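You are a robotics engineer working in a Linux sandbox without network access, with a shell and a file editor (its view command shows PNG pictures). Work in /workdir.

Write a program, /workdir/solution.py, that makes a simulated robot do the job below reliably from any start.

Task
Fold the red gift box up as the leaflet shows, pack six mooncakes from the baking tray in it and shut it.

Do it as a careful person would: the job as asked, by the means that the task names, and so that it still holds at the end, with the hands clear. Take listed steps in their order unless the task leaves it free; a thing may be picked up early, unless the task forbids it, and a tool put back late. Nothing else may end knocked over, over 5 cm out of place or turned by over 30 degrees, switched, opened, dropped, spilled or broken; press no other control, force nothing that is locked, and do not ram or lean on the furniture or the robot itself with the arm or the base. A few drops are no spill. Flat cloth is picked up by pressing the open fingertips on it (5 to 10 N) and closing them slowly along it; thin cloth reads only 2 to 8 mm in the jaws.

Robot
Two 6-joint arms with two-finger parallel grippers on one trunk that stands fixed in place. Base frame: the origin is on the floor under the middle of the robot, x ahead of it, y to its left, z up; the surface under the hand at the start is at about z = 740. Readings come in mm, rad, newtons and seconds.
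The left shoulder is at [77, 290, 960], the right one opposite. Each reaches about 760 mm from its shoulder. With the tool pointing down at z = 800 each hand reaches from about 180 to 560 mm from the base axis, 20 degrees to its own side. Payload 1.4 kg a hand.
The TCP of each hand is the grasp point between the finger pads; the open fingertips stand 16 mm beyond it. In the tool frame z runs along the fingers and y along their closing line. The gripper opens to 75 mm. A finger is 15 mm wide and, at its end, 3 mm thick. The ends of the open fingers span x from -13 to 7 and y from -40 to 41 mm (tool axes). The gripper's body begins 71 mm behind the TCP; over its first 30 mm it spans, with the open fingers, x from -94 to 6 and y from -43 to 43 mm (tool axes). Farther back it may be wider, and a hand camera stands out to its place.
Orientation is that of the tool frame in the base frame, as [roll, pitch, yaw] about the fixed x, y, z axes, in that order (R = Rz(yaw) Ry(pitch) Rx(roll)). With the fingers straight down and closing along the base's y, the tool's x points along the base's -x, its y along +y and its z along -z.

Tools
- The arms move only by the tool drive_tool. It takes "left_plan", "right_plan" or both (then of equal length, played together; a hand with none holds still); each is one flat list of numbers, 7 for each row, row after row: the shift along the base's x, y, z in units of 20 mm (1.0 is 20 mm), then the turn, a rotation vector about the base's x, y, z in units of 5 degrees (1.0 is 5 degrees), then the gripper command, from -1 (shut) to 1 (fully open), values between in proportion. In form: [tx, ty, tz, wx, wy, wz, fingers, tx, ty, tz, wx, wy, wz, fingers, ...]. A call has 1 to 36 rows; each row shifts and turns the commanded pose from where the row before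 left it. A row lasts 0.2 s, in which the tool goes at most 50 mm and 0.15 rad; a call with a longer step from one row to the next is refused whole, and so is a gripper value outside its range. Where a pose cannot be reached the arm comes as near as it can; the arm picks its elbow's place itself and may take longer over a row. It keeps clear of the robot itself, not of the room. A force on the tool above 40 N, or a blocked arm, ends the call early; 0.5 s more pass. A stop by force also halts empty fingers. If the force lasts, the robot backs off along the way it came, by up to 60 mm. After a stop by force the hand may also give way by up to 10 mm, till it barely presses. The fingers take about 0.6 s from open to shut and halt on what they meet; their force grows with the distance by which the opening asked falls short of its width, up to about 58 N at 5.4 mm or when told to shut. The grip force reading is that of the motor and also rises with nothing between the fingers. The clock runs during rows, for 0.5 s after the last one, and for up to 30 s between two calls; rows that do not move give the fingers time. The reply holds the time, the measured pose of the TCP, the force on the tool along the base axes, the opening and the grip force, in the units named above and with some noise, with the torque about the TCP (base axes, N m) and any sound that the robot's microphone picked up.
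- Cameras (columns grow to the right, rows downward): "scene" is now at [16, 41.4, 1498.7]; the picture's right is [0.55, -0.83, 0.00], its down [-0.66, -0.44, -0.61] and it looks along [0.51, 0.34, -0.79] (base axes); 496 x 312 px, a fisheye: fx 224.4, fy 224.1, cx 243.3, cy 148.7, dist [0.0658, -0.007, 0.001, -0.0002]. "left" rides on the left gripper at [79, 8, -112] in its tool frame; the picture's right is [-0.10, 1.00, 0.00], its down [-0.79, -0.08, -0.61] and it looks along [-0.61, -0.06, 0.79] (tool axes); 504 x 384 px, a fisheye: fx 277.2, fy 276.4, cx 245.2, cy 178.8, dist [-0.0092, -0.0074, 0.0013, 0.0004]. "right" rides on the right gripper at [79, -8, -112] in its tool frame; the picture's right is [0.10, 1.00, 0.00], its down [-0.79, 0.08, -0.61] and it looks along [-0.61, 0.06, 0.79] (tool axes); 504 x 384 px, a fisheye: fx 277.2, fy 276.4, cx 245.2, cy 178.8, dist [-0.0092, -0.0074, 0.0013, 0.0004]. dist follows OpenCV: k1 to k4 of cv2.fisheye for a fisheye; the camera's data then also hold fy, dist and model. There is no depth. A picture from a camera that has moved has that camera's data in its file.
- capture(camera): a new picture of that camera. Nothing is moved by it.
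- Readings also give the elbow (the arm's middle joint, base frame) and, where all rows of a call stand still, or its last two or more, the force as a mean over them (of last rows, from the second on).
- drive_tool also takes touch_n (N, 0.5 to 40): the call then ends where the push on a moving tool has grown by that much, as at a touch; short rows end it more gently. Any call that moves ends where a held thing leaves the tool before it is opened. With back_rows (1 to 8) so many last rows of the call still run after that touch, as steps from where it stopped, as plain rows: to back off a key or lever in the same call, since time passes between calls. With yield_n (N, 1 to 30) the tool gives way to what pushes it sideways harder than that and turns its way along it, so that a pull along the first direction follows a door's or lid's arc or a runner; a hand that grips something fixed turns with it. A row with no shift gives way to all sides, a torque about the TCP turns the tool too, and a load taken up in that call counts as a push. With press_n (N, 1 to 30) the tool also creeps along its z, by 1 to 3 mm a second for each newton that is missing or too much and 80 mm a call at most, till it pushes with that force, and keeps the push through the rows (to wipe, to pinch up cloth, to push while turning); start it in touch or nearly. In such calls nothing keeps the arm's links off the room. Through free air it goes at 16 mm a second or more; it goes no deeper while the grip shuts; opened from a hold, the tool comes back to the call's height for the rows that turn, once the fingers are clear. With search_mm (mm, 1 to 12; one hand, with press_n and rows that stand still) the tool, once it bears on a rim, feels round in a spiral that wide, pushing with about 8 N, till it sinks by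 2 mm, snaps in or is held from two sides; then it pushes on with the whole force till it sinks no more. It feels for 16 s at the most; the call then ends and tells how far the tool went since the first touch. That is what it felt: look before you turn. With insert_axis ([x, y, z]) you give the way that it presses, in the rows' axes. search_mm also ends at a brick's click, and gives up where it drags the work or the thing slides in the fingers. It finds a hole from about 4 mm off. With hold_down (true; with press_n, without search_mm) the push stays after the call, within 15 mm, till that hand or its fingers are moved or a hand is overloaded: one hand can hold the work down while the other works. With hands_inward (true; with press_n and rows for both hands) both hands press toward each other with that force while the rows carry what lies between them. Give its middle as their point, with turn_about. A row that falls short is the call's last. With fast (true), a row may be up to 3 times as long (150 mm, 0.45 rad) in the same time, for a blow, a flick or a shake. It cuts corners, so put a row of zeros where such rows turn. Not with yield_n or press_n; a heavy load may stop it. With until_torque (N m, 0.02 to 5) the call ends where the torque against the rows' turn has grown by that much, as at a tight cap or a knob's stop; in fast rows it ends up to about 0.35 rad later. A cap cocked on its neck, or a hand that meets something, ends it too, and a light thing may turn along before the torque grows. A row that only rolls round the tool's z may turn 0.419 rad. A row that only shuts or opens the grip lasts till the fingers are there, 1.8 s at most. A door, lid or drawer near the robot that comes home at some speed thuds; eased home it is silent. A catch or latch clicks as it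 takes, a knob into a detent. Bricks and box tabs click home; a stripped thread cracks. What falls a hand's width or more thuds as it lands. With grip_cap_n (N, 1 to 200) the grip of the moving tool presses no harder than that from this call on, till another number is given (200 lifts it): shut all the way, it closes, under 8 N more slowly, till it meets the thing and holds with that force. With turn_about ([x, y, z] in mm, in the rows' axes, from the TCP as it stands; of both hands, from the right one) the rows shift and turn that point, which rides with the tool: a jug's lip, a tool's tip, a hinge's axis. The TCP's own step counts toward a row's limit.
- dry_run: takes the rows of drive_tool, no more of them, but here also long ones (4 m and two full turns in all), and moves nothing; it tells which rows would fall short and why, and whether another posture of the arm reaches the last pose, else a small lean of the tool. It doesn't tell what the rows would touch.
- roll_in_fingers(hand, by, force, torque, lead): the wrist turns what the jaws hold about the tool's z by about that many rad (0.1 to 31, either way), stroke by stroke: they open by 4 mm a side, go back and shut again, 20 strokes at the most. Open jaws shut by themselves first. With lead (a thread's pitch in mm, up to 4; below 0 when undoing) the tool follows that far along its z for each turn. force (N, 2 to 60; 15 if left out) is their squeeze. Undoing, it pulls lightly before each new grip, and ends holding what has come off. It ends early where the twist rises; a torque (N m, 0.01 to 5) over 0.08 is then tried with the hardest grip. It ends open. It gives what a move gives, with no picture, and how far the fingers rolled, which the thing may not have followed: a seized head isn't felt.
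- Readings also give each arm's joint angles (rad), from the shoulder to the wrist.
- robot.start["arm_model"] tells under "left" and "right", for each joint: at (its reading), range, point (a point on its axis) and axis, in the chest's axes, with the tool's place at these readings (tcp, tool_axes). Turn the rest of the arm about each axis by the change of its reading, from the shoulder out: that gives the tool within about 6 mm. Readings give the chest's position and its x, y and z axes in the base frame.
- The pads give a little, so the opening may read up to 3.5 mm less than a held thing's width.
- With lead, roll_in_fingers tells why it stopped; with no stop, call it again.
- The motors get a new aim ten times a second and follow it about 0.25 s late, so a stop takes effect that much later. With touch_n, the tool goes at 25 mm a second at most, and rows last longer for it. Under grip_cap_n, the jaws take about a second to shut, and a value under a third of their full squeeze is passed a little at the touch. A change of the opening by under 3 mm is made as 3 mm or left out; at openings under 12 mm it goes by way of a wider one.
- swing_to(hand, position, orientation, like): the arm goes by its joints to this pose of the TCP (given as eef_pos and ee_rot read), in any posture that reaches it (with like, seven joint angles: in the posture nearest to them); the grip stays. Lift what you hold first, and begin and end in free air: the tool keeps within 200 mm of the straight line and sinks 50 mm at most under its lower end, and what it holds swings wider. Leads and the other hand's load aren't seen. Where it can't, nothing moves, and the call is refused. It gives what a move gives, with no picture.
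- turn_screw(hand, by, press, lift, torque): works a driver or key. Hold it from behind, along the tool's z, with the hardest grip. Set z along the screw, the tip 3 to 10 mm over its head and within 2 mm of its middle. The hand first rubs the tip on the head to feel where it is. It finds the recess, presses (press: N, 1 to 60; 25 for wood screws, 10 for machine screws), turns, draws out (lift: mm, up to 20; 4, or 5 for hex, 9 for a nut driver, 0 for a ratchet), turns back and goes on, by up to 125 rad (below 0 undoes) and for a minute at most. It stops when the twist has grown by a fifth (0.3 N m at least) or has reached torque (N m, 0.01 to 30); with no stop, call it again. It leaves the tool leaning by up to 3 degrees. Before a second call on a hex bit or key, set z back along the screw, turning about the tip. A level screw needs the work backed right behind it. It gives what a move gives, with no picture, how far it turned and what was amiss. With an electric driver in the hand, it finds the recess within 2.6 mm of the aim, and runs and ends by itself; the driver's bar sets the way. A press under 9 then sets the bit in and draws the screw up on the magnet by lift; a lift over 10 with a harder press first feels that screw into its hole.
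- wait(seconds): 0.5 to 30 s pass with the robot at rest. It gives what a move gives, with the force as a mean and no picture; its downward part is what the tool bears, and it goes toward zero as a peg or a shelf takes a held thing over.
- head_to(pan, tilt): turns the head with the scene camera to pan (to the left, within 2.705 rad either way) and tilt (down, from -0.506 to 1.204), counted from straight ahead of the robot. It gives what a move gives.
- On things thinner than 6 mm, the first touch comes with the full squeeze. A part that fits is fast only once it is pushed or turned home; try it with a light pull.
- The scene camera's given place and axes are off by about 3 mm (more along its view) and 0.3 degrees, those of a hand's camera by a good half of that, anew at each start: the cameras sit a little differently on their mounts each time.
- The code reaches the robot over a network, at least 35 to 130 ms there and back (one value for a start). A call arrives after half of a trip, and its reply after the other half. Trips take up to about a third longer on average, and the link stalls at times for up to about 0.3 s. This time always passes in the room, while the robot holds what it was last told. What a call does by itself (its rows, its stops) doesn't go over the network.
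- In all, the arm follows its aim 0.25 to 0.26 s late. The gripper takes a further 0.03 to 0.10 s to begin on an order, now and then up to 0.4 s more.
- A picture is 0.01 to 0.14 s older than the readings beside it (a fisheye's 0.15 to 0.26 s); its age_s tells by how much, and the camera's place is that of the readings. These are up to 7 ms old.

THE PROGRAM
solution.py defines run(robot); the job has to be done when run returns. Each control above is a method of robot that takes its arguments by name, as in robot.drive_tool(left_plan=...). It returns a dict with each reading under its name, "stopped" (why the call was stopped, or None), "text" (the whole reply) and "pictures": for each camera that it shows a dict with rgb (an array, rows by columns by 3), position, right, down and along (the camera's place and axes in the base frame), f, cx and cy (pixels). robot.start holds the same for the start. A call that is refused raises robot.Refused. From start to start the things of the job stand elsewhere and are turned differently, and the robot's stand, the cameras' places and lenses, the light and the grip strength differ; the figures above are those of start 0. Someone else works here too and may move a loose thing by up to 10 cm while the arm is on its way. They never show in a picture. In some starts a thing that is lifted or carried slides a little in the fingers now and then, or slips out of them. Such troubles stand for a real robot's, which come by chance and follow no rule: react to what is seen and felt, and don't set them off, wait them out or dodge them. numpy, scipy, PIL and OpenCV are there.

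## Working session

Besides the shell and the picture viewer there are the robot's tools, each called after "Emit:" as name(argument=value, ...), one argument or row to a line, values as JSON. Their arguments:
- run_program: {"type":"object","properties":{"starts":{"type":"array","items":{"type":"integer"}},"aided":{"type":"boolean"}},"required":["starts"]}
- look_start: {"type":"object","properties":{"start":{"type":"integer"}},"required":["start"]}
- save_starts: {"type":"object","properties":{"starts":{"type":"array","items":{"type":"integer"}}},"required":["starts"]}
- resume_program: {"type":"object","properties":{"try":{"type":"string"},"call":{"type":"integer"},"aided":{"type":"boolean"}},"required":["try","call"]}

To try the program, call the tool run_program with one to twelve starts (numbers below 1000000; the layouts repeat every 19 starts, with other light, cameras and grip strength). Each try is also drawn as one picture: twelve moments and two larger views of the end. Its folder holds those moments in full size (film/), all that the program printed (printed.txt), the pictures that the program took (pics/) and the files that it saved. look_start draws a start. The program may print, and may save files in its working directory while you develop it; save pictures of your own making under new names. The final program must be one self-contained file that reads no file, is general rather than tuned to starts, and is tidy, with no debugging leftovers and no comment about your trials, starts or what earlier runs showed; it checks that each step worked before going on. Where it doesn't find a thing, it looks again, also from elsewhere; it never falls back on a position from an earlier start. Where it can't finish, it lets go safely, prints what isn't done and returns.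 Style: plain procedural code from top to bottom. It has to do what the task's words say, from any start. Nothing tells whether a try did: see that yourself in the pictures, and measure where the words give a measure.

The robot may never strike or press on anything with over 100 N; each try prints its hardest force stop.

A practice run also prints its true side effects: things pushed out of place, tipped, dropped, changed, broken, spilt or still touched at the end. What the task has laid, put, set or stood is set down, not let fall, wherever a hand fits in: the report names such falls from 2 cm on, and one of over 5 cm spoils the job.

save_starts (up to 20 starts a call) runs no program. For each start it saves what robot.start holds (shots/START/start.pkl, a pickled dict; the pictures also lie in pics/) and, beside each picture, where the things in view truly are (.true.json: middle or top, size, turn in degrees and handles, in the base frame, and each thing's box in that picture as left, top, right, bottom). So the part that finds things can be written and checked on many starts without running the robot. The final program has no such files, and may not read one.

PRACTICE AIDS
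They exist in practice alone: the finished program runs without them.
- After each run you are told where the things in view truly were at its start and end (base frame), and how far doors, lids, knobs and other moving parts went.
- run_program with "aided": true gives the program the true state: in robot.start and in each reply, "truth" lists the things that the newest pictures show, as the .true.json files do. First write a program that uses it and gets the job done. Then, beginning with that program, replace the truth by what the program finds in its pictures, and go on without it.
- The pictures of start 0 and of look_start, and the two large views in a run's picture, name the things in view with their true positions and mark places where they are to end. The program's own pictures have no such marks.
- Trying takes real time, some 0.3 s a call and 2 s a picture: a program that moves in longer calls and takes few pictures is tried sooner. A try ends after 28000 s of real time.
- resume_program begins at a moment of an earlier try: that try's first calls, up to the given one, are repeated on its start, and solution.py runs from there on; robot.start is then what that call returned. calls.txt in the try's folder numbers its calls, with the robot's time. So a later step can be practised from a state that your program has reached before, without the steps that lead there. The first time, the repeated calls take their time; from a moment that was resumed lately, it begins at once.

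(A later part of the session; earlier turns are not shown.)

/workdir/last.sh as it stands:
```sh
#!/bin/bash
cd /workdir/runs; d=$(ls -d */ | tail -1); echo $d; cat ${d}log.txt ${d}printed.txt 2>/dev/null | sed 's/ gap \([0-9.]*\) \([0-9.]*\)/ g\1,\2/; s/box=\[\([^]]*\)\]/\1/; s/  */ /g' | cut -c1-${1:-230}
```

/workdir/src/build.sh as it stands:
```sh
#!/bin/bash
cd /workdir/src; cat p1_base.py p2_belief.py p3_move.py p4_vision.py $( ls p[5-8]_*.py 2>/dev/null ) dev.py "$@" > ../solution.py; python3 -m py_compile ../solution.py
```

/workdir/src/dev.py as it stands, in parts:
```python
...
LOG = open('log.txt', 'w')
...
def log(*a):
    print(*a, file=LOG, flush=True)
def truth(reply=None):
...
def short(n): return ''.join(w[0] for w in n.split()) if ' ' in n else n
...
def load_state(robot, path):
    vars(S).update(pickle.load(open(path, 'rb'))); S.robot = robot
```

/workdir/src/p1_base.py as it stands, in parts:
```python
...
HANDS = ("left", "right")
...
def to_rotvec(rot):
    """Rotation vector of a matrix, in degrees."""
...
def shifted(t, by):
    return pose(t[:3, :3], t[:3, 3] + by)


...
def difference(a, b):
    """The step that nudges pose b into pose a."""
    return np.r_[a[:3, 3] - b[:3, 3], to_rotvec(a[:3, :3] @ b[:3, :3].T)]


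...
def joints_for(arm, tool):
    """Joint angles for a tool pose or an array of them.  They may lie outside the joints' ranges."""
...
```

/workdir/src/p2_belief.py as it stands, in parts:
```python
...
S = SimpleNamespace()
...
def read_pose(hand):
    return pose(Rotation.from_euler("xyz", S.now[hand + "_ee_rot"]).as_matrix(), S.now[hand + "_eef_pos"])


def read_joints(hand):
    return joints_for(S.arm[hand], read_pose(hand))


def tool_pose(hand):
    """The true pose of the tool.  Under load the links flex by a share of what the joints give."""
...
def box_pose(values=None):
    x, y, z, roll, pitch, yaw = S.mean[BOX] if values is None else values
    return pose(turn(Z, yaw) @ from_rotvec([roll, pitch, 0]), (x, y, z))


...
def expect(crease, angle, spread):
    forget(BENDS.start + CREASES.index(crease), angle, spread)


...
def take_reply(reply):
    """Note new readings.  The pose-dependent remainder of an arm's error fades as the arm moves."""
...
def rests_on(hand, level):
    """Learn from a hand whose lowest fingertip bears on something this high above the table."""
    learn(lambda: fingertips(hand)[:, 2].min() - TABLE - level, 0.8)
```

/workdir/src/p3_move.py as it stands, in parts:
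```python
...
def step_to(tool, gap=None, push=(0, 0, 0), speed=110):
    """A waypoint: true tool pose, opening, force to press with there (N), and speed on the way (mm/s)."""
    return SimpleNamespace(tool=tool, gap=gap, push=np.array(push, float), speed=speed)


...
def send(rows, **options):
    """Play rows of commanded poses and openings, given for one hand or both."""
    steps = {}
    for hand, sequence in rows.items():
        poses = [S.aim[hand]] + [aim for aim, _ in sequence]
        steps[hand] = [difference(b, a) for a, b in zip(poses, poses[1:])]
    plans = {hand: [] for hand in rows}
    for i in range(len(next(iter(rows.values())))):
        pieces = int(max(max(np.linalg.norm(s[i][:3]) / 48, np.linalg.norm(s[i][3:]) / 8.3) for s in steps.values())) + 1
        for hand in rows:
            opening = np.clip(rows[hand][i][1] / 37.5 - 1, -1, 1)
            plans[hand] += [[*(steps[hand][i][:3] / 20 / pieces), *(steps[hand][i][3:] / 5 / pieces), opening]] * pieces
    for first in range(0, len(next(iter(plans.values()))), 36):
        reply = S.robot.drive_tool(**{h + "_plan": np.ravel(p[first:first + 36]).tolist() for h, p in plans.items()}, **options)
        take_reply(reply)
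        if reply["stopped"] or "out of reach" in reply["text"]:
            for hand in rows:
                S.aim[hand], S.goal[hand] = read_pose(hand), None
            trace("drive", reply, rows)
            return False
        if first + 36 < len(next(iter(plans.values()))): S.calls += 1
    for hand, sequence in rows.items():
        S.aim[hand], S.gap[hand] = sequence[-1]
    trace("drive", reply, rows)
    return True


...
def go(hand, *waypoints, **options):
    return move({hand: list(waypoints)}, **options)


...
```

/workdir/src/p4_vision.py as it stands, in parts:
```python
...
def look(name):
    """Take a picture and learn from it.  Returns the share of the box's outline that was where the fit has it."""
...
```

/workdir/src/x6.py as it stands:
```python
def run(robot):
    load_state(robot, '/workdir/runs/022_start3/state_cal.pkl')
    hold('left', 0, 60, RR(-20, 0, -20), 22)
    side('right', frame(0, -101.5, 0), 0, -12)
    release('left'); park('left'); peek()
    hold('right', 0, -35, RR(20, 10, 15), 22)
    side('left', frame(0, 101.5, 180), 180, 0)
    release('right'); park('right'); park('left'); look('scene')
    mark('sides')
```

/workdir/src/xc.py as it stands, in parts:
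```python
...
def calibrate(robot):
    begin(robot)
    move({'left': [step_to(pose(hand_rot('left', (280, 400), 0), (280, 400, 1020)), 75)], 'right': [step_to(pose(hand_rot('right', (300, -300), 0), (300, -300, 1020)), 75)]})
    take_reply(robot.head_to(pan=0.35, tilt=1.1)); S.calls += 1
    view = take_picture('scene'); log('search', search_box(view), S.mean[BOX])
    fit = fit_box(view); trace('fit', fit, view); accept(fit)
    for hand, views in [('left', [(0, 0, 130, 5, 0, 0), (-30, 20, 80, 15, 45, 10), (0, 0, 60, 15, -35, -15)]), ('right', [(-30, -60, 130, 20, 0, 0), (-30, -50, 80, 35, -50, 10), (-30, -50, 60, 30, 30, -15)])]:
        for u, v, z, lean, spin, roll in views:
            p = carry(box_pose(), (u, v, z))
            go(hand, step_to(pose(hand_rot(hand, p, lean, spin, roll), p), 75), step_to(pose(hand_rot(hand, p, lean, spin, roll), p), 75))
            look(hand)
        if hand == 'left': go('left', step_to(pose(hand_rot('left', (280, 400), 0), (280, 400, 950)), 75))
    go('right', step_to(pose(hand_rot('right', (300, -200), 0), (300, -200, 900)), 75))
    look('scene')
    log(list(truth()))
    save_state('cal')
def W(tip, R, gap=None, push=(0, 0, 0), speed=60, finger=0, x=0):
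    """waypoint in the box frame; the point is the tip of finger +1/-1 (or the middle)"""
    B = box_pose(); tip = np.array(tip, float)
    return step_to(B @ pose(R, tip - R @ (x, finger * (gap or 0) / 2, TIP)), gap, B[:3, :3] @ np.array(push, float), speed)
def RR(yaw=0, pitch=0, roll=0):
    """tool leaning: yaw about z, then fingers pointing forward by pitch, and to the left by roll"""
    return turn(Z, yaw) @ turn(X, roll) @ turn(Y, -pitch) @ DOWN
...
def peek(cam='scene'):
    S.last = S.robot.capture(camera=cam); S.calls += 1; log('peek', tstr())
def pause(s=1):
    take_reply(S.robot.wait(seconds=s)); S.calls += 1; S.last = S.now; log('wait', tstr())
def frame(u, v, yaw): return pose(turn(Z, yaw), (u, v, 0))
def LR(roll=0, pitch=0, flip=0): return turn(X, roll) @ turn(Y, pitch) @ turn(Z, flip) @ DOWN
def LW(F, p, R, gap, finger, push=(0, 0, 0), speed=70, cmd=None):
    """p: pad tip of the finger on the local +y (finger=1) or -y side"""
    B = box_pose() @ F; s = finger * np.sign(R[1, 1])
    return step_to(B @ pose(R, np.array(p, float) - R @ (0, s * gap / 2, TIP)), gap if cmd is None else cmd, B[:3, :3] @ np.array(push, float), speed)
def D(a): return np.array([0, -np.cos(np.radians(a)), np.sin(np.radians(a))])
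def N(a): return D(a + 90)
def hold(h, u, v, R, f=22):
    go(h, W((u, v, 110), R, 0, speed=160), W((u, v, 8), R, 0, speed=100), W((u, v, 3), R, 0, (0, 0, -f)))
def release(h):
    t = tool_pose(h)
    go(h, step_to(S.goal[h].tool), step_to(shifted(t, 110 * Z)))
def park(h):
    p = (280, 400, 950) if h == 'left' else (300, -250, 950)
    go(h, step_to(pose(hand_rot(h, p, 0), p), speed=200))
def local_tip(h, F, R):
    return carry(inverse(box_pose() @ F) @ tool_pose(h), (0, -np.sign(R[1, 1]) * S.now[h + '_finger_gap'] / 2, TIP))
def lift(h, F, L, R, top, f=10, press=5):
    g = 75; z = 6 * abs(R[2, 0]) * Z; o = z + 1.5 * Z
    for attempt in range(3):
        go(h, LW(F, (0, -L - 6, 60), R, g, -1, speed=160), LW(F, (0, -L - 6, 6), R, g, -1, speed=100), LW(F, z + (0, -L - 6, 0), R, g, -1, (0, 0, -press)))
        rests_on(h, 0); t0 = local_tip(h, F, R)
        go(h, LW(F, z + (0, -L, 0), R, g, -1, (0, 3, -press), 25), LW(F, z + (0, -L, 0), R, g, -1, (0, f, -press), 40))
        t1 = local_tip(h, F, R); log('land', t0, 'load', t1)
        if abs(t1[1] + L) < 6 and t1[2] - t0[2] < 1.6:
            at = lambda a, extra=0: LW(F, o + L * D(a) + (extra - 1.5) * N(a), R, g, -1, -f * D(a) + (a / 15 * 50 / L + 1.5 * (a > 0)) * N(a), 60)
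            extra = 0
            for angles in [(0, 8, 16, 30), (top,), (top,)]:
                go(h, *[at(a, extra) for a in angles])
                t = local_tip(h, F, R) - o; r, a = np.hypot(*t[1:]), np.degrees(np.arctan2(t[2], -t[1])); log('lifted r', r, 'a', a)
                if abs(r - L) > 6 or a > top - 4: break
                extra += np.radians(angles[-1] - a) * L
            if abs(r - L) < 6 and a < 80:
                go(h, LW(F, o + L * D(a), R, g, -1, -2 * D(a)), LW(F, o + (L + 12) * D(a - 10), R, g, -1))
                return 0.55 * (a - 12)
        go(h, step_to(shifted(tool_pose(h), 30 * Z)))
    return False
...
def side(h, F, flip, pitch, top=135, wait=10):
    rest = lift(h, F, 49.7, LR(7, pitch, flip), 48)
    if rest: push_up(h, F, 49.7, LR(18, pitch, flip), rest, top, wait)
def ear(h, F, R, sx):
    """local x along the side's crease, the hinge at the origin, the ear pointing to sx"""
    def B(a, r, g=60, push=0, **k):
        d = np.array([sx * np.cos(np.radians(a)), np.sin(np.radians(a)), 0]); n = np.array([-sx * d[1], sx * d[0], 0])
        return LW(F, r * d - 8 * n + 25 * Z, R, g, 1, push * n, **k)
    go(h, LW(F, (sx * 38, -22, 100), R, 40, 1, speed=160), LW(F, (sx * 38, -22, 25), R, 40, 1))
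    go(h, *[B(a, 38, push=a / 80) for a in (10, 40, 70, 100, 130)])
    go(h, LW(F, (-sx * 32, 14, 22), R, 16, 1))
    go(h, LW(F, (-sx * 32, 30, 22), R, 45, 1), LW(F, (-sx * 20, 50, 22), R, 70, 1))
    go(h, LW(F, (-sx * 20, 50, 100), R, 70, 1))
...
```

```bash
cd /workdir; ./last.sh 160
```

```text
026_start3/
#19 t=41 l tip [-1.7 61.9 4.1] e [-1.7 1.9 1.1] F [-2.1 0.5 25.8] g0.0,38.9 | 357 171 741 8 0 
#20 t=44 r tip [ -4.6 -126.6 2.9] e [-4.6 -6.7 -2.9] F [-0. 0.5 11. ] g74.7,0.0 | 357 171 741 8 0 
#21 t=46 r tip [ -4.9 -111.9 6. ] e [-4.9 2.1 0.1] F [ -1.2 -10.2 7.9] g75.1,0.0 | 357 171 741 8 0 
land [ -4.8 -61.6 0.6] load [ -5.1 -47.6 1.1]
#22 t=47 r tip [ -4.7 -111.9 16. ] e [ -4.7 -3.8 -14.9] F [ -0.9 -11.3 -3.5] g75.1,1.2 | 357 171 741 8 0 rs=13 
lifted r 48.535574556321826 a 10.715631461350172
#23 t=49 r tip [ -6.5 -88. 50.6] e 0 F [0.9 0.3 0.5] g75.1,0.0 stopped in row 3 (right hand): the arm was blocked (hand on something outside); the commanded pos
lifted r 50.61255521772817 a 61.818640428883434
#24 t=50 r tip [ -0. -88.8 51.4] e [-0. 13.6 -4.4] F [ 3.8 3.5 -1.1] g75.1,0.0 | 357 171 742 8 0 rs=31 
#25 t=53 r tip [ 6.5 -68.7 47.2] e [ 3.2 28.9 9.2] F [-1.9 -4.3 -0.2] g45.1,0.0 | 358 172 742 9 0 rs=23 
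#26 t=55 r tip [ -6.7 -30.1 31. ] e [-6.7 28. -3.6] F [-0.6 -1.3 1.8] g45.1,0.1 | 358 172 742 9 0 rs=23 
wait 358 172 742 9 0 rs=23
#28 t=67 r tip [ -0.8 -92.3 114.8] e [-0.8 12.8 -2.2] F [ 3.1 1.8 -1.6] g45.1,0.0 | 358 172 742 9 0 rs=23 
#29 t=69 l tip [ -8.1 39.7 160.5] e [ -3.7 -19.4 42.6] F [-0.1 1.2 -2.6] g0.0,38.8 | 358 172 742 9 0 rs=23 
#30 t=72 l tip [-44.7 219.5 239. ] e [ -1.3 -18.2 45. ] F [ 0.4 -0.8 -3. ] g0.0,38.8 | 358 172 742 9 0 rs=23 
peek 358 172 742 9 0 rs=23
#32 t=75 r tip [ -6.5 -25.1 5.7] e [-6.5 9.9 2.7] F [ 0.2 -0.2 22.8] g0.0,40.7 | 358 172 741 9 0 rs=23 
#33 t=77 l tip [ -5.4 100.3 42.8] e [ -5.4 -19.6 38.3] F [0.6 0.2 1.1] g74.7,0.1 | 358 172 741 9 0 rs=23 
#34 t=79 l tip [-0.4 53.2 56.6] e [ -0.4 -60.8 52. ] F [-1. 0.9 0.5] g74.7,0.0 | 358 172 741 9 0 rs=23 
land [ 9.7 -44.2 11.6] load [ 1.9 13.8 42.3]
#35 t=80 l tip [ -2.4 35.3 134. ] e [ -2. -17.9 47.4] F [-0.1 0.3 -1.2] g74.7,0.1 | 358 172 741 9 0 rs=23 
#36 t=82 l tip [ -8.2 103.9 45.1] e [ -8.2 -16.1 40.5] F [ 0.2 -1.1 2.8] g74.7,0.1 | 358 172 741 9 0 rs=23 
#37 t=84 l tip [ 2. 55.3 51.3] e [ 2. -58.7 46.8] F [-4.1 0.8 -1.1] g74.7,0.1 | 358 172 741 9 0 rs=23 
land [ 14. -42.6 18.2] load [-0.7 11.7 37.1]
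#38 t=86 l tip [ 1.8 37.7 130.6] e [ -0.1 -17.6 49.3] F [ 2.5 0.7 -2.2] g74.7,0.0 | 358 172 741 9 0 rs=23 
#39 t=88 l tip [-10.8 104. 40.9] e [-10.8 -15.9 36.3] F [ 3.2 -1.1 -0.7] g74.7,0.2 | 358 172 741 9 0 rs=23 
#40 t=89 l tip [ 5.9 55.2 51.6] e [ 5.9 -58.8 47.1] F [-2.9 0.8 -1.2] g74.7,0.0 | 358 172 741 9 0 rs=23 
land [ 16.5 -41.7 17.3] load [-4.8 11.8 37.3]
#41 t=91 l tip [ 7.2 37. 130.7] e [ 1.3 -18.2 49. ] F [-1.9 -0.6 -2.6] g74.7,0.1 | 358 172 741 9 0 rs=23 
#42 t=92 r tip [-12.5 -31.7 -3.8] e 0 F [ 3.7 1.9 14.9] g0.0,40.1 | 358 172 741 9 0 rs=23 ['right hand out of reach, approached as far as the arm can: row 2 (ro
#43 t=94 r tip [-181.4 -474.7 131.7] e [-44.8 -57. -62.4] F [ 0.5 1.7 -1.6] g0.0,41.1 | 290 42 742 19 0 rfe=1 
#44 t=96 l tip [-67.2 211.3 243. ] e [ -1.7 -17.3 48.9] F [-1.3 -0.7 -2.8] g74.7,0.1 | 290 42 742 19 0 rfe=1 rs=31 
#45 look scene n=277 ok=0.03 chi=0 box [376.9 182.7 8. ] cam [-0. -0. 0. -0. -0. 0.] | 290 42 742 19 0 rfe=1 rs=31
STATE sides after call 45
```

```bash
cd /workdir/runs; grep -h "stopped in\|out of reach" */log.txt */detail.txt | sed 's/.*\(stopped in.*\)/\1/; s/.*\(.right hand out.*\)/\1/' | cut -c1-520 | sort | uniq | head -12; sed -n 20,26p 026_start3/calls.txt | cut -c1-300
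```

```text
#37 t=104 l tip [-111.6  144.8   77.9] e [-0.3  1.3 52.9] F [-0.1  0.3  2.1] gap 39.2 0.0  | box=[357 170 741   8   0] ["left hand out of reach, approached as far as the arm can: row 6 (row 6: the arm would meet the robot's body; short by 5.0 mm and 0.0 rad)"]
'right hand out of reach, approached as far as the arm can: row 1 (row 1: the arm would meet the other arm; short by 24.0 mm and 0.087 rad)']
'right hand out of reach, approached as far as the arm can: row 1 (row 1: the arm would meet the other arm; short by 34.0 mm and 0.122 rad)']
'right hand out of reach, approached as far as the arm can: row 1 (row 1: the arm would meet the other arm; short by 44.0 mm and 0.105 rad)']
'right hand out of reach, approached as far as the arm can: row 1 (row 1: the arm would meet the other arm; short by 6.0 mm and 0.017 rad)']
'right hand out of reach, approached as far as the arm can: row 2 (row 2: the arm would meet the other arm; short by 27.0 mm and 0.07 rad)']
'right hand out of reach, approached as far as the arm can: row 2 (row 2: the arm would meet the other arm; short by 4.0 mm and 0.035 rad)']
'right hand out of reach, approached as far as the arm can: row 3 (row 3: the arm would meet the other arm; short by 17.0 mm and 0.052 rad)']
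'right hand out of reach, approached as far as the arm can: row 4 (row 4: the arm would meet the other arm; short by 12.0 mm and 0.035 rad)']
'right hand out of reach, approached as far as the arm can: row 4 (row 4: the arm would meet the other arm; short by 13.0 mm and 0.052 rad)']
'right hand out of reach, approached as far as the arm can: row 7 (row 7: the arm would meet the other arm; short by 34.0 mm and 0.122 rad)']
stopped in row 3 (left hand): the force on the tool passed its limit at 44 N (the readings are from after the stop); the commanded pose is now the measured one | box=[375 164 742   8   0] 
20 44.2 s drive_tool
21 45.7 s drive_tool
22 47.2 s drive_tool
23 48.9 s drive_tool
24 50.0 s drive_tool
25 53.0 s drive_tool
26 54.6 s drive_tool
```

```bash
cd /workdir/runs; grep -h "blocked" 026_start3/log.txt | cut -c60-700; grep -h "passed its" 023_start3/detail.txt | cut -c60-600; grep -c . 026_start3/printed.txt; grep -h "^#29\|^#42" 026_start3/log.txt | cut -c1-600
```

```text
75.1 0.0 stopped in row 3 (right hand): the arm was blocked (hand on something outside); the commanded pose is now the measured one | box=[357 171 742   8   0] rs=31 
] gap 75.1 0.0 stopped in row 3 (right hand): the force on the tool passed its limit at 40 N (the readings are from after the stop); the commanded pose is now the measured one | box=[357 171 742   9   0] 
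0
#29 t=69 l tip [ -8.1  39.7 160.5] e [ -3.7 -19.4  42.6] F [-0.1  1.2 -2.6] gap 0.0 38.8  | box=[358 172 742   9   0] rs=23 
#42 t=92 r tip [-12.5 -31.7  -3.8] e 0 F [ 3.7  1.9 14.9] gap 0.0 40.1  | box=[358 172 741   9   0] rs=23 ['right hand out of reach, approached as far as the arm can: row 2 (row 2: the arm would meet the other arm; short by 27.0 mm and 0.07 rad)']
```

```bash
cd /workdir/src; python3 - <<'E'
s=open('xc.py').read()
a=s.index("            at = lambda a, extra=0"); b=s.index("            if abs(r - L) < 6 and a < 80:")
s=s[:a]+'''            at = lambda a: LW(F, o + L * D(a) - 1.5 * N(a), R, g, -1, -(f - a / 15) * D(a) + (a / 20 * 50 / L + 2.5 * (a > 0)) * N(a), 60)
            go(h, *[at(a) for a in (0, 8, 16, 30, top)])
            t = local_tip(h, F, R) - o; r, a = np.hypot(*t[1:]), np.degrees(np.arctan2(t[2], -t[1])); log('lifted r', r, 'a', a)
'''+s[b:]
s=s.replace("LR(7, pitch, flip), 48)","LR(7, pitch, flip), 55)")
open('xc.py','w').write(s)
s=open('p3_move.py').read()
s=s.replace('''            for hand in rows:
                S.aim[hand], S.goal[hand] = read_pose(hand), None
''','''            for hand in HANDS if reply["stopped"] else rows:
                S.aim[hand], S.goal[hand] = read_pose(hand), None
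''')
s+='''

def anchor(hand):
    """In free air: make the arm's aim known again after a call was cut short."""
    take_reply(S.robot.swing_to(hand=hand, position=list(S.now[hand + "_eef_pos"]), orientation=list(S.now[hand + "_ee_rot"]),
                                like=list(S.now[hand + "_joint angles"])))
    S.aim[hand], S.goal[hand] = read_pose(hand), None
'''
open('p3_move.py','w').write(s)
s=open('x6.py').read()
s=s.replace("look('scene')","expect('left side', 80, 5); expect('right side', 80, 5); look('scene')\n    go('left', W((-30, 30, 130), RR(-30, 15, 0), 75)); look('left')")
open('x6.py','w').write(s)
E
./build.sh xc.py x6.py
```

```text
(no output)
```

Emit:
resume_program(
  try="022_start3",
  call=18,
  aided=true,
)

```text
start 3: the program crashed; ended at 83 s after 25 calls; force stops 1, the hardest at 40 N; side effects: giftbox is still touched; picture: runs/027_start3/film.png
truly, at the start (base frame, mm): red gift box middle [357.0, 171.0, 741.0], turned -82.0 degrees; mooncake middle [305.0, -79.0, 756.0], turned 96.0 degrees; red gift box inside top [359.0, 171.0, 743.0], turned -82.0 degrees; mooncake middle [394.0, -149.0, 756.0], turned 147.0 degrees; mooncake middle [464.0, -61.0, 756.0], turned 164.0 degrees; mooncake middle [473.0, -140.0, 756.0], turned -179.0 degrees; mooncake middle [385.0, -70.0, 756.0], turned 130.0 degrees; mooncake middle [314.0, -158.0, 756.0], turned 113.0 degrees; red gift box front wall middle [257.0, 156.0, 741.0], turned to -0.0 degrees (shut 90.0, open 0.0); red gift box wall top middle [229.0, 152.0, 741.0], turned to -0.0 degrees (shut 90.0, open 0.0); red gift box inner wall middle [202.0, 148.0, 741.0], turned to -0.0 degrees (shut 90.0, open 0.0); red gift box right front ear middle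 [274.0, 31.0, 741.0], turned to -0.0 degrees (shut 90.0, open 0.0); red gift box right side middle [375.0, 46.0, 741.0], turned to 0.0 degrees (shut 90.0, open 0.0); red gift box back wall middle [457.0, 186.0, 741.0], turned to -0.0 degrees (shut 90.0, open 0.0); red gift box left front ear middle [237.0, 281.0, 741.0], turned to -0.0 degrees (shut 90.0, open 0.0); red gift box left side middle [339.0, 296.0, 741.0], turned to 0.0 degrees (shut 90.0, open 0.0)
truly, at the end (base frame, mm): red gift box middle [357.0, 186.0, 741.0], turned -83.0 degrees; mooncake middle [305.0, -79.0, 756.0], turned 96.0 degrees; red gift box inside top [359.0, 186.0, 743.0], turned -83.0 degrees; mooncake middle [394.0, -149.0, 756.0], turned 147.0 degrees; mooncake middle [464.0, -61.0, 756.0], turned 164.0 degrees; mooncake middle [473.0, -140.0, 756.0], turned -179.0 degrees; mooncake middle [385.0, -70.0, 756.0], turned 130.0 degrees; red gift box right side middle [373.0, 65.0, 755.0], turned to 33.0 degrees (shut 90.0, open 0.0); red gift box left side middle [340.0, 311.0, 741.0], turned to -0.0 degrees (shut 90.0, open 0.0); red gift box front wall middle [256.0, 173.0, 742.0], turned to 0.0 degrees (shut 90.0, open 0.0); red gift box right front ear middle [271.0, 52.0, 755.0], turned to 0.0 degrees (shut 90.0, open 0.0); red gift box left front ear middle [239.0, 298.0, 742.0], turned to 0.4 degrees (shut 90.0, open 0.0); red gift box left back ear middle [440.0, 324.0, 742.0], turned to 0.4 degrees (shut 90.0, open 0.0); red gift box right back ear middle [473.0, 78.0, 755.0], turned to 0.0 degrees (shut 90.0, open 0.0); red gift box back wall middle [457.0, 199.0, 741.0], turned to -0.0 degrees (shut 90.0, open 0.0); red gift box wall top middle [229.0, 169.0, 742.0],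 turned to 0.0 degrees (shut 90.0, open 0.0)
truly, parts that move: red gift box front wall turns from 90 (shut) to 0 (open) degrees: -0 at the start, -0 to -0 on the way, 0 at the end; red gift box wall top turns from 90 (shut) to 0 (open) degrees: -0 at the start, -0 to -0 on the way, 0 at the end; red gift box inner wall turns from 90 (shut) to 0 (open) degrees: -0 at the start, -0 to -0 on the way, 0 at the end; red gift box right front ear turns from 90 (shut) to 0 (open) degrees: -0 at the start, -0 to -0 on the way, 0 at the end; red gift box right side turns from 90 (shut) to 0 (open) degrees: 0 at the start, 0 to 67.3 on the way, 33 at the end; red gift box back wall turns from 90 (shut) to 0 (open) degrees: -0 at the start, -0 to -0 on the way, -0 at the end; red gift box left front ear turns from 90 (shut) to 0 (open) degrees: -0 at the start, -0 to 0.4 on the way, 0.4 at the end; red gift box left side turns from 90 (shut) to 0 (open) degrees: 0 at the start, 0 to 0.5 on the way, -0 at the end
Traceback (most recent call last):
  File "solution.py", line 869, in run
    release('right'); park('right'); park('left'); expect('left side', 80, 5); expect('right side', 80, 5); look('scene')
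    ~~~~~~~^^^^^^^^^
  File "solution.py", line 818, in release
    go(h, step_to(S.goal[h].tool), step_to(shifted(t, 110 * Z)))
                  ^^^^^^^^^^^^^^
AttributeError: 'NoneType' object has no attribute 'tool'
```

```bash
cd /workdir; ./last.sh 160; ls runs/027*/
```

```text
027_start3/
#19 t=41 l tip [-1.7 61.9 4.1] e [-1.7 1.9 1.1] F [-2.1 0.5 25.8] g0.0,38.9 | 357 171 741 8 0 
#20 t=44 r tip [ -4.6 -126.6 2.9] e [-4.6 -6.7 -2.9] F [-0. 0.5 11. ] g74.7,0.0 | 357 171 741 8 0 
#21 t=46 r tip [ -4.9 -111.9 6. ] e [-4.9 2.1 0.1] F [ -1.2 -10.2 7.9] g75.1,0.0 | 357 171 741 8 0 
land [ -4.8 -61.6 0.6] load [ -5.1 -47.6 1.1]
#22 t=48 r tip [ -3.5 -47.2 51.7] e [-3.5 46.8 4.6] F [-4.7 -4.1 -0.2] g75.1,0.3 | 357 171 741 8 0 rs=9 
lifted r 43.41534018819325 a 114.51828211716197
#23 t=49 r tip [ -1.7 -42.9 80.6] e [ 1.7 4.3 -1.1] F [ 3.8 3.7 -0.6] g75.1,0.0 | 357 171 741 8 0 rs=9 
#24 t=51 r tip [ -8.5 -122.4 4.3] e [-8.5 -2.5 -1.5] F [-3.7 -0.9 9.1] g74.7,0.1 | 357 171 741 8 0 rs=9 
#25 t=52 r tip [ -8.4 -110.8 6.3] e [-8.4 3.2 0.5] F [ -4.9 -14. 5.5] g75.1,0.5 | 357 171 741 8 0 rs=9 
land [ -8.2 -57.8 1. ] load [ -8.6 -46.5 1.5]
#26 t=54 r tip [ -8.3 -82.8 43.7] e [-8.3 11.2 -3.5] F [-4.9 -8.1 0.7] g75.1,0.0 | 357 171 741 8 0 rs=67 
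lifted r 40.01399409660116 a 62.481986739726864
#27 t=56 r tip [-11. -84.3 65.7] e [-2.7 -1.4 -8. ] F [-0.6 -0.8 -2.4] g75.1,0.0 | 357 171 741 8 0 rs=33 
#28 t=57 r tip [ -8. -123.1 4.6] e [-8. -3.1 -1.3] F [-0.5 1.6 11.1] g74.7,0.0 | 357 171 741 8 0 rs=33 
#29 t=59 r tip [ -2.2 -84.7 11. ] e [-2.2 29.3 5.1] F [-2.9 -7.3 2.7] g75.1,0.1 | 357 172 741 9 0 rs=53 
land [ -7.7 -58.6 1. ] load [ -2.1 -19.9 2.8]
#30 t=60 r tip [ -8.7 -90.3 30.3] e [ -6.5 -5.6 -10.6] F [ 1.4 0.2 -2.4] g75.1,0.0 | 357 172 741 9 0 rs=53 
#31 t=62 l tip [ -3.5 63. 111.7] e [-1.8 0.9 -2.7] F [-1.4 0.2 -1.5] g0.0,39.1 | 355 184 742 8 0 rs=35 ls=0 
#32 t=64 l tip [-43.8 240. 195.7] e [-0.6 2. 1.7] F [-1.3 -0.6 -1.9] g0.0,39.1 | 355 185 741 8 0 rs=34 
peek 355 185 742 8 0 rs=34
#34 t=67 r tip [ -7.4 -36.7 5.5] e [-7.4 -1.7 2.5] F [-0.4 -0.8 24.9] g0.0,36.5 | 356 195 741 8 0 rs=33 ls=0 
#35 t=70 l tip [ -0.7 121. 8.8] e 0 F [-0.4 -1.3 0.6] g75.1,0.0 stopped in row 10 (left hand): the force on the tool passed its limit at 40 N (the readings are 
#36 t=74 l tip [-2.5 97.1 8.3] e [ -2.5 -16.9 3.7] F [-0. 5.4 8.8] g74.7,2.0 | 357 192 741 8 0 rs=33 
land [ 1.3 -57.9 1.4] load [ 3. -32.3 1.3]
#37 t=75 l tip [-4.3 96. 37.8] e [-1.9 -1.1 -0.5] F [ 1.4 1.2 -2.6] g74.7,0.1 | 357 192 741 8 0 rs=33 
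#38 t=77 l tip [ -1.7 120.1 5.5] e [-1.7 0.1 0.9] F [ 2.3 -1.2 11.3] g74.4,0.0 | 357 192 741 8 0 rs=33 
#39 t=78 l tip [ -0.4 105.7 6.6] e [-0.4 -8.3 2.1] F [-1.1 6.2 8. ] g75.1,1.2 | 357 189 741 8 0 rs=33 
land [ 1.5 -55.7 0.7] load [ 0.9 -41.3 1. ]
#40 t=79 l tip [ -1.6 102.9 35.5] e [-1.2 -2.8 -1.1] F [ 0.1 0.8 -2.5] g74.7,0.1 | 357 189 741 8 0 rs=33 
#41 t=81 l tip [ -3.2 121.7 4.9] e [-3.2 1.7 0.4] F [ 0.9 -1.3 8.4] g74.4,0.1 | 357 189 741 8 0 rs=33 
#42 t=82 l tip [ -1.6 103.8 7.1] e [ -1.6 -10.2 2.6] F [-2.6 6.9 8.2] g75.1,2.0 | 357 186 741 8 0 rs=33 
land [ 2.9 -57.2 0.5] load [ 1.8 -39.3 1.1]
#43 t=83 l tip [ -2.5 101.2 35.8] e [-0.9 -2.6 -1.3] F [ 0.4 0.7 -3.2] g74.7,0.0 | 357 186 741 7 0 rs=33 
Traceback (most recent call last):
 File "solution.py", line 869, in run
 release('right'); park('right'); park('left'); expect('left side', 80, 5); expect('right side', 80, 5); look('scene')
 ~~~~~~~^^^^^^^^^
 File "solution.py", line 818, in release
 go(h, step_to(S.goal[h].tool), step_to(shifted(t, 110 * Z)))
 ^^^^^^^^^^^^^^
AttributeError: 'NoneType' object has no attribute 'tool'
calls.txt
film
film.png
log.txt
pics
printed.txt
solution.py
```

```bash
cd /workdir/src; python3 - <<'E'
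s=open('xc.py').read()
a=s.index('def lift('); b=s.index('def ear(')
s=s[:a]+'''def lift(h, F, L, R, top=42, f=10, press=5):
    g = 75; z = 6 * abs(R[2, 0]) * Z; o = z + 1.5 * Z; P = lambda p, push=(0, 0, 0), speed=70: LW(F, p, R, g, -1, push, speed)
    go(h, P((0, -L - 6, 60), speed=160), P(z + (0, -L - 6, 9), speed=100), P(z + (0, -L - 6, -1), speed=25), P(z + (0, -L - 6, 0), (0, 0, -press), 40))
    rests_on(h, 0); t0 = local_tip(h, F, R)
    go(h, P(z + (0, -L, 0), (0, 3, -press), 25), P(z + (0, -L, 0), (0, f, -press), 40))
    t1 = local_tip(h, F, R); log('land', t0, 'load', t1)
    go(h, *[P(o + L * D(a) - 1.5 * N(a), -(f - a / 15) * D(a) + (a / 20 * 50 / L + 2 * (a > 0)) * N(a), 60) for a in (0, 8, 16, 30, top)])
    go(h, P(o + L * D(top), -2 * D(top)), P(o + (L + 12) * D(top - 5)))
def push_up(h, F, L, R, top, wait, r=34):
    g = 45; z = 6 * abs(R[2, 0]) * Z; o = 1.5 * Z; P = lambda p, push=(0, 0, 0), speed=70: LW(F, p, R, g, -1, push, speed)
    go(h, P((0, -L - 9, 30)), P(z + (0, -L - 8, 7)), P(z + (0, -L - 7, 0), (0, 0, -1.5), 25), P(z + (0, -L + 2, 0), (0, 3, -1.5), 30), P(z + (0, -L + 3, 1), (0, 5, 0), 30),
       P((0, -L + 9, 17), (0, 4, 1), 40), P((0, -L + 25, 25), (0, 3, 1)))
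    go(h, *[P(o + r * D(a) - 3 * N(a), a / 20 * N(a), 90) for a in np.linspace(75, top, 5)])
    pause(wait)
    go(h, *[P(o + r * D(a) - 3 * N(a), speed=90) for a in (top - 20, 90)], P((0, -25, 40)), P((0, -25, 110), speed=160))
def side(h, F, flip, pitch, name, top=137, wait=10):
    for _ in range(3):
        lift(h, F, 49.7, LR(7, pitch, flip))
        if truth()[name] > 6: break
    push_up(h, F, 49.7, LR(20, pitch, flip), top, wait)
'''+s[b:]
s=s.replace("W((u, v, 8), R, 0, speed=100), W((u, v, 3), R, 0, (0, 0, -f)))","W((u, v, 12), R, 0, speed=100), W((u, v, 3), R, 0, speed=30), W((u, v, 3), R, 0, (0, 0, -f)))")
s=s.replace("go(h, step_to(S.goal[h].tool), step_to(shifted(t, 110 * Z)))","go(h, step_to(S.goal[h].tool if S.goal[h] else t), step_to(shifted(t, 110 * Z)))")
open('xc.py','w').write(s)
s=open('x6.py').read()
s=s.replace("0, -12)","0, -12, 'right side')").replace("180, 0)\n","180, 0, 'left side')\n")
open('x6.py','w').write(s)
E
./build.sh xc.py x6.py; cat x6.py
```

```text
def run(robot):
    load_state(robot, '/workdir/runs/022_start3/state_cal.pkl')
    hold('left', 0, 60, RR(-20, 0, -20), 22)
    side('right', frame(0, -101.5, 0), 0, -12, 'right side')
    release('left'); park('left'); peek()
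    hold('right', 0, -35, RR(20, 10, 15), 22)
    side('left', frame(0, 101.5, 180), 180, 0, 'left side')
    release('right'); park('right'); park('left'); expect('left side', 80, 5); expect('right side', 80, 5); look('scene')
    go('left', W((-30, 30, 130), RR(-30, 15, 0), 75)); look('left')
    mark('sides')
```

Emit:
resume_program(
  try="022_start3",
  call=18,
  aided=true,
)

```text
start 3: the program ran to its end; ended at 139 s after 43 calls; force stops 0; side effects: none; picture: runs/028_start3/film.png
truly, at the start (base frame, mm): red gift box middle [357.0, 171.0, 741.0], turned -82.0 degrees; mooncake middle [305.0, -79.0, 756.0], turned 96.0 degrees; red gift box inside top [359.0, 171.0, 743.0], turned -82.0 degrees; mooncake middle [394.0, -149.0, 756.0], turned 147.0 degrees; mooncake middle [464.0, -61.0, 756.0], turned 164.0 degrees; mooncake middle [473.0, -140.0, 756.0], turned -179.0 degrees; mooncake middle [385.0, -70.0, 756.0], turned 130.0 degrees; mooncake middle [314.0, -158.0, 756.0], turned 113.0 degrees; red gift box front wall middle [257.0, 156.0, 741.0], turned to -0.0 degrees (shut 90.0, open 0.0); red gift box wall top middle [229.0, 152.0, 741.0], turned to -0.0 degrees (shut 90.0, open 0.0); red gift box inner wall middle [202.0, 148.0, 741.0], turned to -0.0 degrees (shut 90.0, open 0.0); red gift box right front ear middle [274.0, 31.0, 741.0], turned to -0.0 degrees (shut 90.0, open 0.0); red gift box right side middle [375.0, 46.0, 741.0], turned to 0.0 degrees (shut 90.0, open 0.0); red gift box back wall middle [457.0, 186.0, 741.0], turned to -0.0 degrees (shut 90.0, open 0.0); red gift box left front ear middle [237.0, 281.0, 741.0], turned to -0.0 degrees (shut 90.0, open 0.0); red gift box left side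 middle [339.0, 296.0, 741.0], turned to 0.0 degrees (shut 90.0, open 0.0)
truly, at the end (base frame, mm): red gift box middle [360.0, 238.0, 742.0], turned -88.0 degrees; mooncake middle [305.0, -79.0, 756.0], turned 96.0 degrees; red gift box inside top [362.0, 238.0, 743.0], turned -88.0 degrees; mooncake middle [394.0, -149.0, 756.0], turned 147.0 degrees; mooncake middle [464.0, -61.0, 756.0], turned 164.0 degrees; mooncake middle [473.0, -140.0, 756.0], turned -179.0 degrees; mooncake middle [385.0, -70.0, 756.0], turned 130.0 degrees; mooncake middle [314.0, -158.0, 756.0], turned 113.0 degrees; red gift box front wall middle [259.0, 235.0, 742.0], turned to 0.0 degrees (shut 90.0, open 0.0); red gift box right side middle [364.0, 112.0, 743.0], turned to 4.1 degrees (shut 90.0, open 0.0); red gift box wall top middle [231.0, 234.0, 742.0], turned to -0.0 degrees (shut 90.0, open 0.0); red gift box right front ear middle [261.0, 109.0, 743.0], turned to 0.0 degrees (shut 90.0, open 0.0); red gift box inner wall middle [204.0, 233.0, 742.0], turned to -0.0 degrees (shut 90.0, open 0.0); red gift box back wall middle [461.0, 241.0, 741.0], turned to -0.0 degrees (shut 90.0, open 0.0); red gift box right back ear middle [465.0, 115.0, 743.0], turned to 0.0 degrees (shut 90.0, open 0.0); red gift box left side middle [356.0, 364.0, 742.0], turned to 0.0 degrees (shut 90.0, open 0.0)
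truly, parts that move: red gift box front wall turns from 90 (shut) to 0 (open) degrees: -0 at the start, -0 to -0 on the way, 0 at the end; red gift box wall top turns from 90 (shut) to 0 (open) degrees: -0 at the start, -0 to -0 on the way, -0 at the end; red gift box inner wall turns from 90 (shut) to 0 (open) degrees: -0 at the start, -0 to -0 on the way, -0 at the end; red gift box right front ear turns from 90 (shut) to 0 (open) degrees: -0 at the start, -0 to -0 on the way, 0 at the end; red gift box right side turns from 90 (shut) to 0 (open) degrees: 0 at the start, 0 to 5.3 on the way, 4.1 at the end; red gift box back wall turns from 90 (shut) to 0 (open) degrees: -0 at the start, -0 to -0 on the way, -0 at the end; red gift box left front ear turns from 90 (shut) to 0 (open) degrees: -0 at the start, -0 to -0 on the way, 0 at the end; red gift box left side turns from 90 (shut) to 0 (open) degrees: 0 at the start, 0 to 0 on the way, 0 at the end
```

```bash
cd /workdir; ./last.sh 160; ls runs/028*/
```

```text
028_start3/
#19 t=41 l tip [-1.1 61. 4.1] e [-1.1 1. 1.1] F [-1.8 0.3 26.1] g0.0,38.9 | 357 171 741 8 0 
#20 t=45 r tip [ -0.6 -123.7 3.9] e [-0.6 -3.7 -1.9] F [3.8 3.4 4.5] g74.7,0.0 | 357 171 741 8 0 
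#21 t=47 r tip [ -2.4 -112.1 5.9] e [-2.4 1.9 0.1] F [ -0.6 -10.7 5.6] g75.1,0.2 | 357 171 741 8 0 
land [ -0.8 -58.7 0.9] load [ -2.4 -47.9 1.2]
#22 t=49 r tip [ -0.9 -73.7 39.3] e 0 F [ 2.8 3.2 -0.5] g75.1,0.1 stopped in row 6 (right hand): the arm was blocked; the commanded pose is now the measured one
#23 t=50 r tip [ -1.1 -110.5 41.4] e [-1.1 3.1 -3.1] F [ 3.2 3.5 -1.3] g75.1,0.1 | 357 171 742 8 0 rs=5 
#24 t=52 r tip [ -0.8 -121.2 4.7] e [-0.8 -1.2 -1.1] F [-2.1 0.9 5.3] g74.7,0.1 | 357 171 742 8 0 rs=5 
#25 t=54 r tip [ -0.7 -56.9 15.7] e [-0.7 57. 9.9] F [1.3 1.9 0.8] g75.1,0.1 | 359 231 742 2 0 rs=5 
land [ -0.6 -56.4 0.9] load [1. 8.8 4.4]
#26 t=56 r tip [ 5.4 -45.3 55.3] e [ 5.4 56.9 15.9] F [-0.9 -1.5 -1.1] g75.1,0.1 | 360 237 742 2 0 rs=5 
#27 t=57 r tip [ 0.1 -108.7 37.8] e [ 0.1 4.9 -6.6] F [ 3.3 3.4 -1.2] g75.1,0.1 | 360 237 742 2 0 rs=5 
#28 t=59 r tip [ -1.1 -121.6 5.4] e [-1.1 -1.7 -0.5] F [-3.1 -0.7 4.7] g74.7,0.1 | 360 237 742 2 0 rs=5 
#29 t=61 r tip [ -0.3 -55.6 19.5] e [-0.3 58.3 13.7] F [-2.7 -1.6 1.5] g75.1,0.0 | 360 237 742 2 0 rs=5 
land [ -1. -57. 1.1] load [ 1.4 10.2 8. ]
#30 t=62 r tip [ 4.9 -45. 54.1] e [ 4.9 57.2 14.6] F [ 0.8 -0.7 -1.4] g75.1,0.1 | 360 238 742 2 0 rs=5 
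#31 t=64 r tip [ -0.9 -108.8 40.5] e [-0.9 4.7 -3.9] F [ 5.3 3.7 -1.4] g75.1,0.0 | 360 238 742 2 0 rs=5 
#32 t=67 r tip [ 7.2 -83.8 44.2] e [ 7.2 21.2 11.5] F [-3. -3.3 -0. ] g45.1,0.0 | 360 238 742 2 0 rs=5 
#33 t=69 r tip [ -8. -44.7 25.8] e [-8. 12.9 -8.8] F [-4.3 -3.8 -0.4] g45.1,0.0 | 360 238 742 2 0 rs=5 
wait 360 238 742 2 0 rs=5
#35 t=81 r tip [ -1. -106.1 112.9] e [-1. -0.7 -4.8] F [ 0.4 0.4 -1.9] g45.1,0.0 | 360 238 742 2 0 rs=5 
#36 t=83 l tip [ 1.4 63. 109.5] e [ 4.5 3.3 -4.7] F [-1.8 0.8 -2.5] g0.0,39.5 | 360 238 741 2 0 rs=5 
#37 t=85 l tip [-36.3 241.1 189.8] e [ 6.9 3.2 -4.1] F [-1.7 -0.2 -1.3] g0.0,39.0 | 360 238 741 2 0 rs=5 
peek 360 238 741 2 0 rs=5
#39 t=88 r tip [ -0.2 -34.8 5.5] e [-0.2 0.2 2.5] F [ 2.3 1.3 23.5] g0.0,37.8 | 360 238 742 2 0 
#40 t=92 l tip [ 5.2 125. 6.4] e [5.2 5. 1.9] F [ 0.5 0.2 10.5] g74.7,0.1 | 360 238 741 2 0 
#41 t=93 l tip [ 4.6 115.7 5.2] e [4.6 1.8 0.6] F [-1.4 8.7 10.3] g75.1,0.4 | 360 238 741 2 0 
land [ -5.7 -61.5 1.1] load [ -5.4 -51.6 1.8]
#42 t=95 l tip [ 8.5 66.4 36.7] e [ 8.5 -35.8 -1.5] F [ 0.1 0.3 -1.7] g75.1,0.1 | 360 238 742 2 0 
#43 t=96 l tip [ 5. 116.4 35.8] e [ 5. 2.8 -7.4] F [ 2.8 -0.3 -2.1] g75.1,0.1 | 360 238 742 2 0 
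#44 t=99 l tip [ 4.4 123.8 4.8] e [4.4 3.8 0.2] F [-0.6 -0.8 9.8] g74.7,0.1 | 360 238 741 2 0 
#45 t=100 l tip [ 4.1 118.9 4.4] e [ 4.1 5. -0.2] F [-0. 9. 10.3] g75.1,0.4 | 360 238 741 2 0 
land [ -5.3 -59.7 0.8] load [ -5.1 -54.9 1.4]
#46 t=102 l tip [ 9.4 66.9 35.9] e [ 9.4 -35.3 -2.3] F [-0.1 0.3 -2.2] g75.1,0.1 | 360 238 742 2 0 
#47 t=103 l tip [ 5.6 116.9 36.7] e [ 5.6 3.4 -6.5] F [ 3.5 0.1 -1.6] g75.1,0.1 | 360 238 742 2 0 
#48 t=105 l tip [ 4.6 124.8 4.5] e [ 4.6 4.9 -0. ] F [ 0. -0.4 8.2] g74.7,0.0 | 360 238 741 2 0 
#49 t=107 l tip [ 3.9 117.2 4.6] e [3.9 3.2 0.1] F [-0.5 7.6 10.1] g75.1,0.3 | 360 238 741 2 0 
land [ -5.3 -60.6 0.8] load [ -4.6 -53.1 1.3]
#50 t=109 l tip [ 8.3 67.2 37.4] e [ 8.3 -35. -0.8] F [ 0.6 1.2 -1.4] g75.1,0.0 | 360 238 742 2 0 
#51 t=110 l tip [ 3.8 116.1 35.3] e [ 3.8 2.5 -7.9] F [ 3.3 -0.9 -2. ] g75.1,0.1 | 360 238 742 2 0 
#52 t=113 l tip [ 4.5 91.6 34.1] e [ 4.5 -13.4 1.4] F [ 0.3 0.5 -2.3] g44.4,0.0 | 360 238 742 2 0 
#53 t=115 l tip [ 5.1 47.5 26.5] e [ 5.1 -10.1 -8.1] F [-0.5 -0. 1.3] g44.4,0.1 | 360 238 742 2 0 
wait 360 238 742 2 0
#55 t=128 l tip [ 4.8 107.4 111.1] e [ 4.8 2.1 -6.6] F [ 0. -1.3 -1.7] g44.4,0.1 | 360 238 742 2 0 
#56 t=130 r tip [ 3.2 -34.3 114.2] e [ 4.5 0.1 -0.9] F [4.3 4.4 0.9] g0.0,38.2 | 360 238 742 2 0 rs=4 
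#57 t=133 r tip [-115.2 -407.4 195.1] e [1. 0.5 1.1] F [2.7 1.8 0.9] g0.0,37.4 | 360 238 742 2 0 rs=4 
#58 t=134 l tip [-39.8 243.4 187.1] e [ 5. 4.8 -6.9] F [-0.2 -0.6 -1.5] g44.4,0.0 | 360 238 742 2 0 
#59 look scene n=263 ok=0.04 chi=0 box [357.8 170.1 8.1] cam [ 0. -0. 0. 0. 0. -0.] ls=80 rs=80 | 360 238 742 2 0
#60 t=139 l tip [-25.7 34. 122.5] e [ 4.3 4. -7.5] F [-0.8 0.9 1.3] g73.6,0.1 | 360 238 742 2 0 rs=4 
#61 look left n=159 ok=0.01 chi=0 box [357.8 170.1 8.1] cam [ 0. -0. 0. -0. -0. 0.] ls=80 rs=80 | 360 238 742 2 0 rs=4
STATE sides after call 61
calls.txt
film
film.png
log.txt
pics
printed.txt
solution.py
state_sides.pkl
v059_scene.jpg
v061_left.jpg
```

```bash
cd /workdir/src; cat > x7.py <<'E'
def quiet(on):
    global LOG
    if on: S.keep, LOG = LOG, open('detail.txt', 'a')
    else: LOG = S.keep
def probe(h, F, R, name, f=9, press=5, L=49.7):
    g = 75; z = 6 * abs(R[2, 0]) * Z; o = z + 1.5 * Z; P = lambda p, push=(0, 0, 0), speed=70: LW(F, p, R, g, -1, push, speed)
    go(h, P((0, -L - 6, 60), speed=160), P(z + (0, -L - 6, 9), speed=100), P(z + (0, -L - 6, -1), speed=25), P(z + (0, -L - 6, 0), (0, 0, -press), 40))
    rests_on(h, 0)
    go(h, P(z + (0, -L, 0), (0, 3, -press), 25), P(z + (0, -L, 0), (0, f, -press), 40))
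    for a in (0, 4, 8, 12, 16, 20, 24, 28, 33, 38, 44, 50):
        quiet(1); go(h, P(o + L * D(a) - 1.5 * N(a), -(f - a / 15) * D(a) + (a / 20 * 50 / L + 2 * (a > 0)) * N(a), 60)); quiet(0)
        b = truth()[name]; t = local_tip(h, F, R) - o; B = (box_pose() @ F)[:3, :3]; force = -B.T @ S.now[h + '_contact_force']
        tool = B.T @ tool_pose(h)[:3, :3]
        log(a, b, 'tip r,n', np.array([t @ D(b), t @ N(b), t[0]]), 'force in,up,x', np.array([-force @ D(b), force @ N(b), force[0]]), 'tilt', to_rotvec(tool @ R.T), 'err', difference(S.aim[h], read_pose(h)), joints_for(S.arm[h], S.aim[h]) - read_joints(h), S.now['stopped'] or '')
    go(h, P(o + L * D(50), -2 * D(50)), P(o + (L + 12) * D(45)), P((0, -L, 120)))
def run(robot):
    load_state(robot, '/workdir/runs/022_start3/state_cal.pkl')
    hold('left', 0, 60, RR(-20, 0, -20), 22)
    log(read_joints('left'), difference(S.aim['left'], read_pose('left')))
    probe('right', frame(0, -101.5, 0), LR(7, -12, 0), 'right side'); log(read_joints('right'))
    release('left'); park('left'); peek()
    hold('right', 0, -35, RR(20, 10, 15), 22)
    probe('left', frame(0, 101.5, 180), LR(7, 0, 180), 'left side')
E
./build.sh xc.py x7.py
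```

```text
(no output)
```

Emit:
resume_program(
  try="022_start3",
  call=18,
  aided=true,
)

```text
start 3: the program ran to its end; ended at 82 s after 35 calls; force stops 0; side effects: giftbox is still touched; picture: runs/029_start3/film.png
truly, at the start (base frame, mm): red gift box middle [357.0, 171.0, 741.0], turned -82.0 degrees; mooncake middle [305.0, -79.0, 756.0], turned 96.0 degrees; red gift box inside top [359.0, 171.0, 743.0], turned -82.0 degrees; mooncake middle [394.0, -149.0, 756.0], turned 147.0 degrees; mooncake middle [464.0, -61.0, 756.0], turned 164.0 degrees; mooncake middle [473.0, -140.0, 756.0], turned -179.0 degrees; mooncake middle [385.0, -70.0, 756.0], turned 130.0 degrees; mooncake middle [314.0, -158.0, 756.0], turned 113.0 degrees; red gift box front wall middle [257.0, 156.0, 741.0], turned to -0.0 degrees (shut 90.0, open 0.0); red gift box wall top middle [229.0, 152.0, 741.0], turned to -0.0 degrees (shut 90.0, open 0.0); red gift box inner wall middle [202.0, 148.0, 741.0], turned to -0.0 degrees (shut 90.0, open 0.0); red gift box right front ear middle [274.0, 31.0, 741.0], turned to -0.0 degrees (shut 90.0, open 0.0); red gift box right side middle [375.0, 46.0, 741.0], turned to 0.0 degrees (shut 90.0, open 0.0); red gift box back wall middle [457.0, 186.0, 741.0], turned to -0.0 degrees (shut 90.0, open 0.0); red gift box left front ear middle [237.0, 281.0, 741.0], turned to -0.0 degrees (shut 90.0, open 0.0); red gift box left side middle [339.0, 296.0, 741.0], turned to 0.0 degrees (shut 90.0, open 0.0)
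truly, at the end (base frame, mm): red gift box middle [357.0, 171.0, 741.0], turned -82.0 degrees; mooncake middle [305.0, -79.0, 756.0], turned 96.0 degrees; red gift box inside top [359.0, 171.0, 743.0], turned -82.0 degrees; mooncake middle [394.0, -149.0, 756.0], turned 147.0 degrees; mooncake middle [464.0, -61.0, 756.0], turned 164.0 degrees; mooncake middle [473.0, -140.0, 756.0], turned -179.0 degrees; mooncake middle [385.0, -70.0, 756.0], turned 130.0 degrees; red gift box right side middle [375.0, 46.0, 742.0], turned to 0.3 degrees (shut 90.0, open 0.0); red gift box back wall middle [457.0, 186.0, 741.0], turned to 0.0 degrees (shut 90.0, open 0.0); red gift box front wall middle [257.0, 156.0, 742.0], turned to 0.0 degrees (shut 90.0, open 0.0); red gift box left side middle [339.0, 295.0, 744.0], turned to 6.8 degrees (shut 90.0, open 0.0); red gift box right back ear middle [475.0, 61.0, 742.0], turned to 0.0 degrees (shut 90.0, open 0.0); red gift box right front ear middle [274.0, 31.0, 742.0], turned to 0.0 degrees (shut 90.0, open 0.0); red gift box wall top middle [229.0, 152.0, 742.0], turned to -0.0 degrees (shut 90.0, open 0.0); red gift box left back ear middle [438.0, 310.0, 744.0], turned to 0.0 degrees (shut 90.0, open 0.0); red gift box inner wall middle [202.0, 148.0, 742.0], turned to -0.0 degrees (shut 90.0, open 0.0)
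truly, parts that move: red gift box front wall turns from 90 (shut) to 0 (open) degrees: -0 at the start, -0 to -0 on the way, 0 at the end; red gift box wall top turns from 90 (shut) to 0 (open) degrees: -0 at the start, -0 to -0 on the way, -0 at the end; red gift box inner wall turns from 90 (shut) to 0 (open) degrees: -0 at the start, -0 to -0 on the way, -0 at the end; red gift box right front ear turns from 90 (shut) to 0 (open) degrees: -0 at the start, -0 to -0 on the way, 0 at the end; red gift box right side turns from 90 (shut) to 0 (open) degrees: 0 at the start, 0 to 15.8 on the way, 0.3 at the end; red gift box back wall turns from 90 (shut) to 0 (open) degrees: -0 at the start, -0 to -0 on the way, 0 at the end; red gift box left front ear turns from 90 (shut) to 0 (open) degrees: -0 at the start, -0 to -0 on the way, 0 at the end; red gift box left side turns from 90 (shut) to 0 (open) degrees: 0 at the start, 0 to 26 on the way, 6.8 at the end
```

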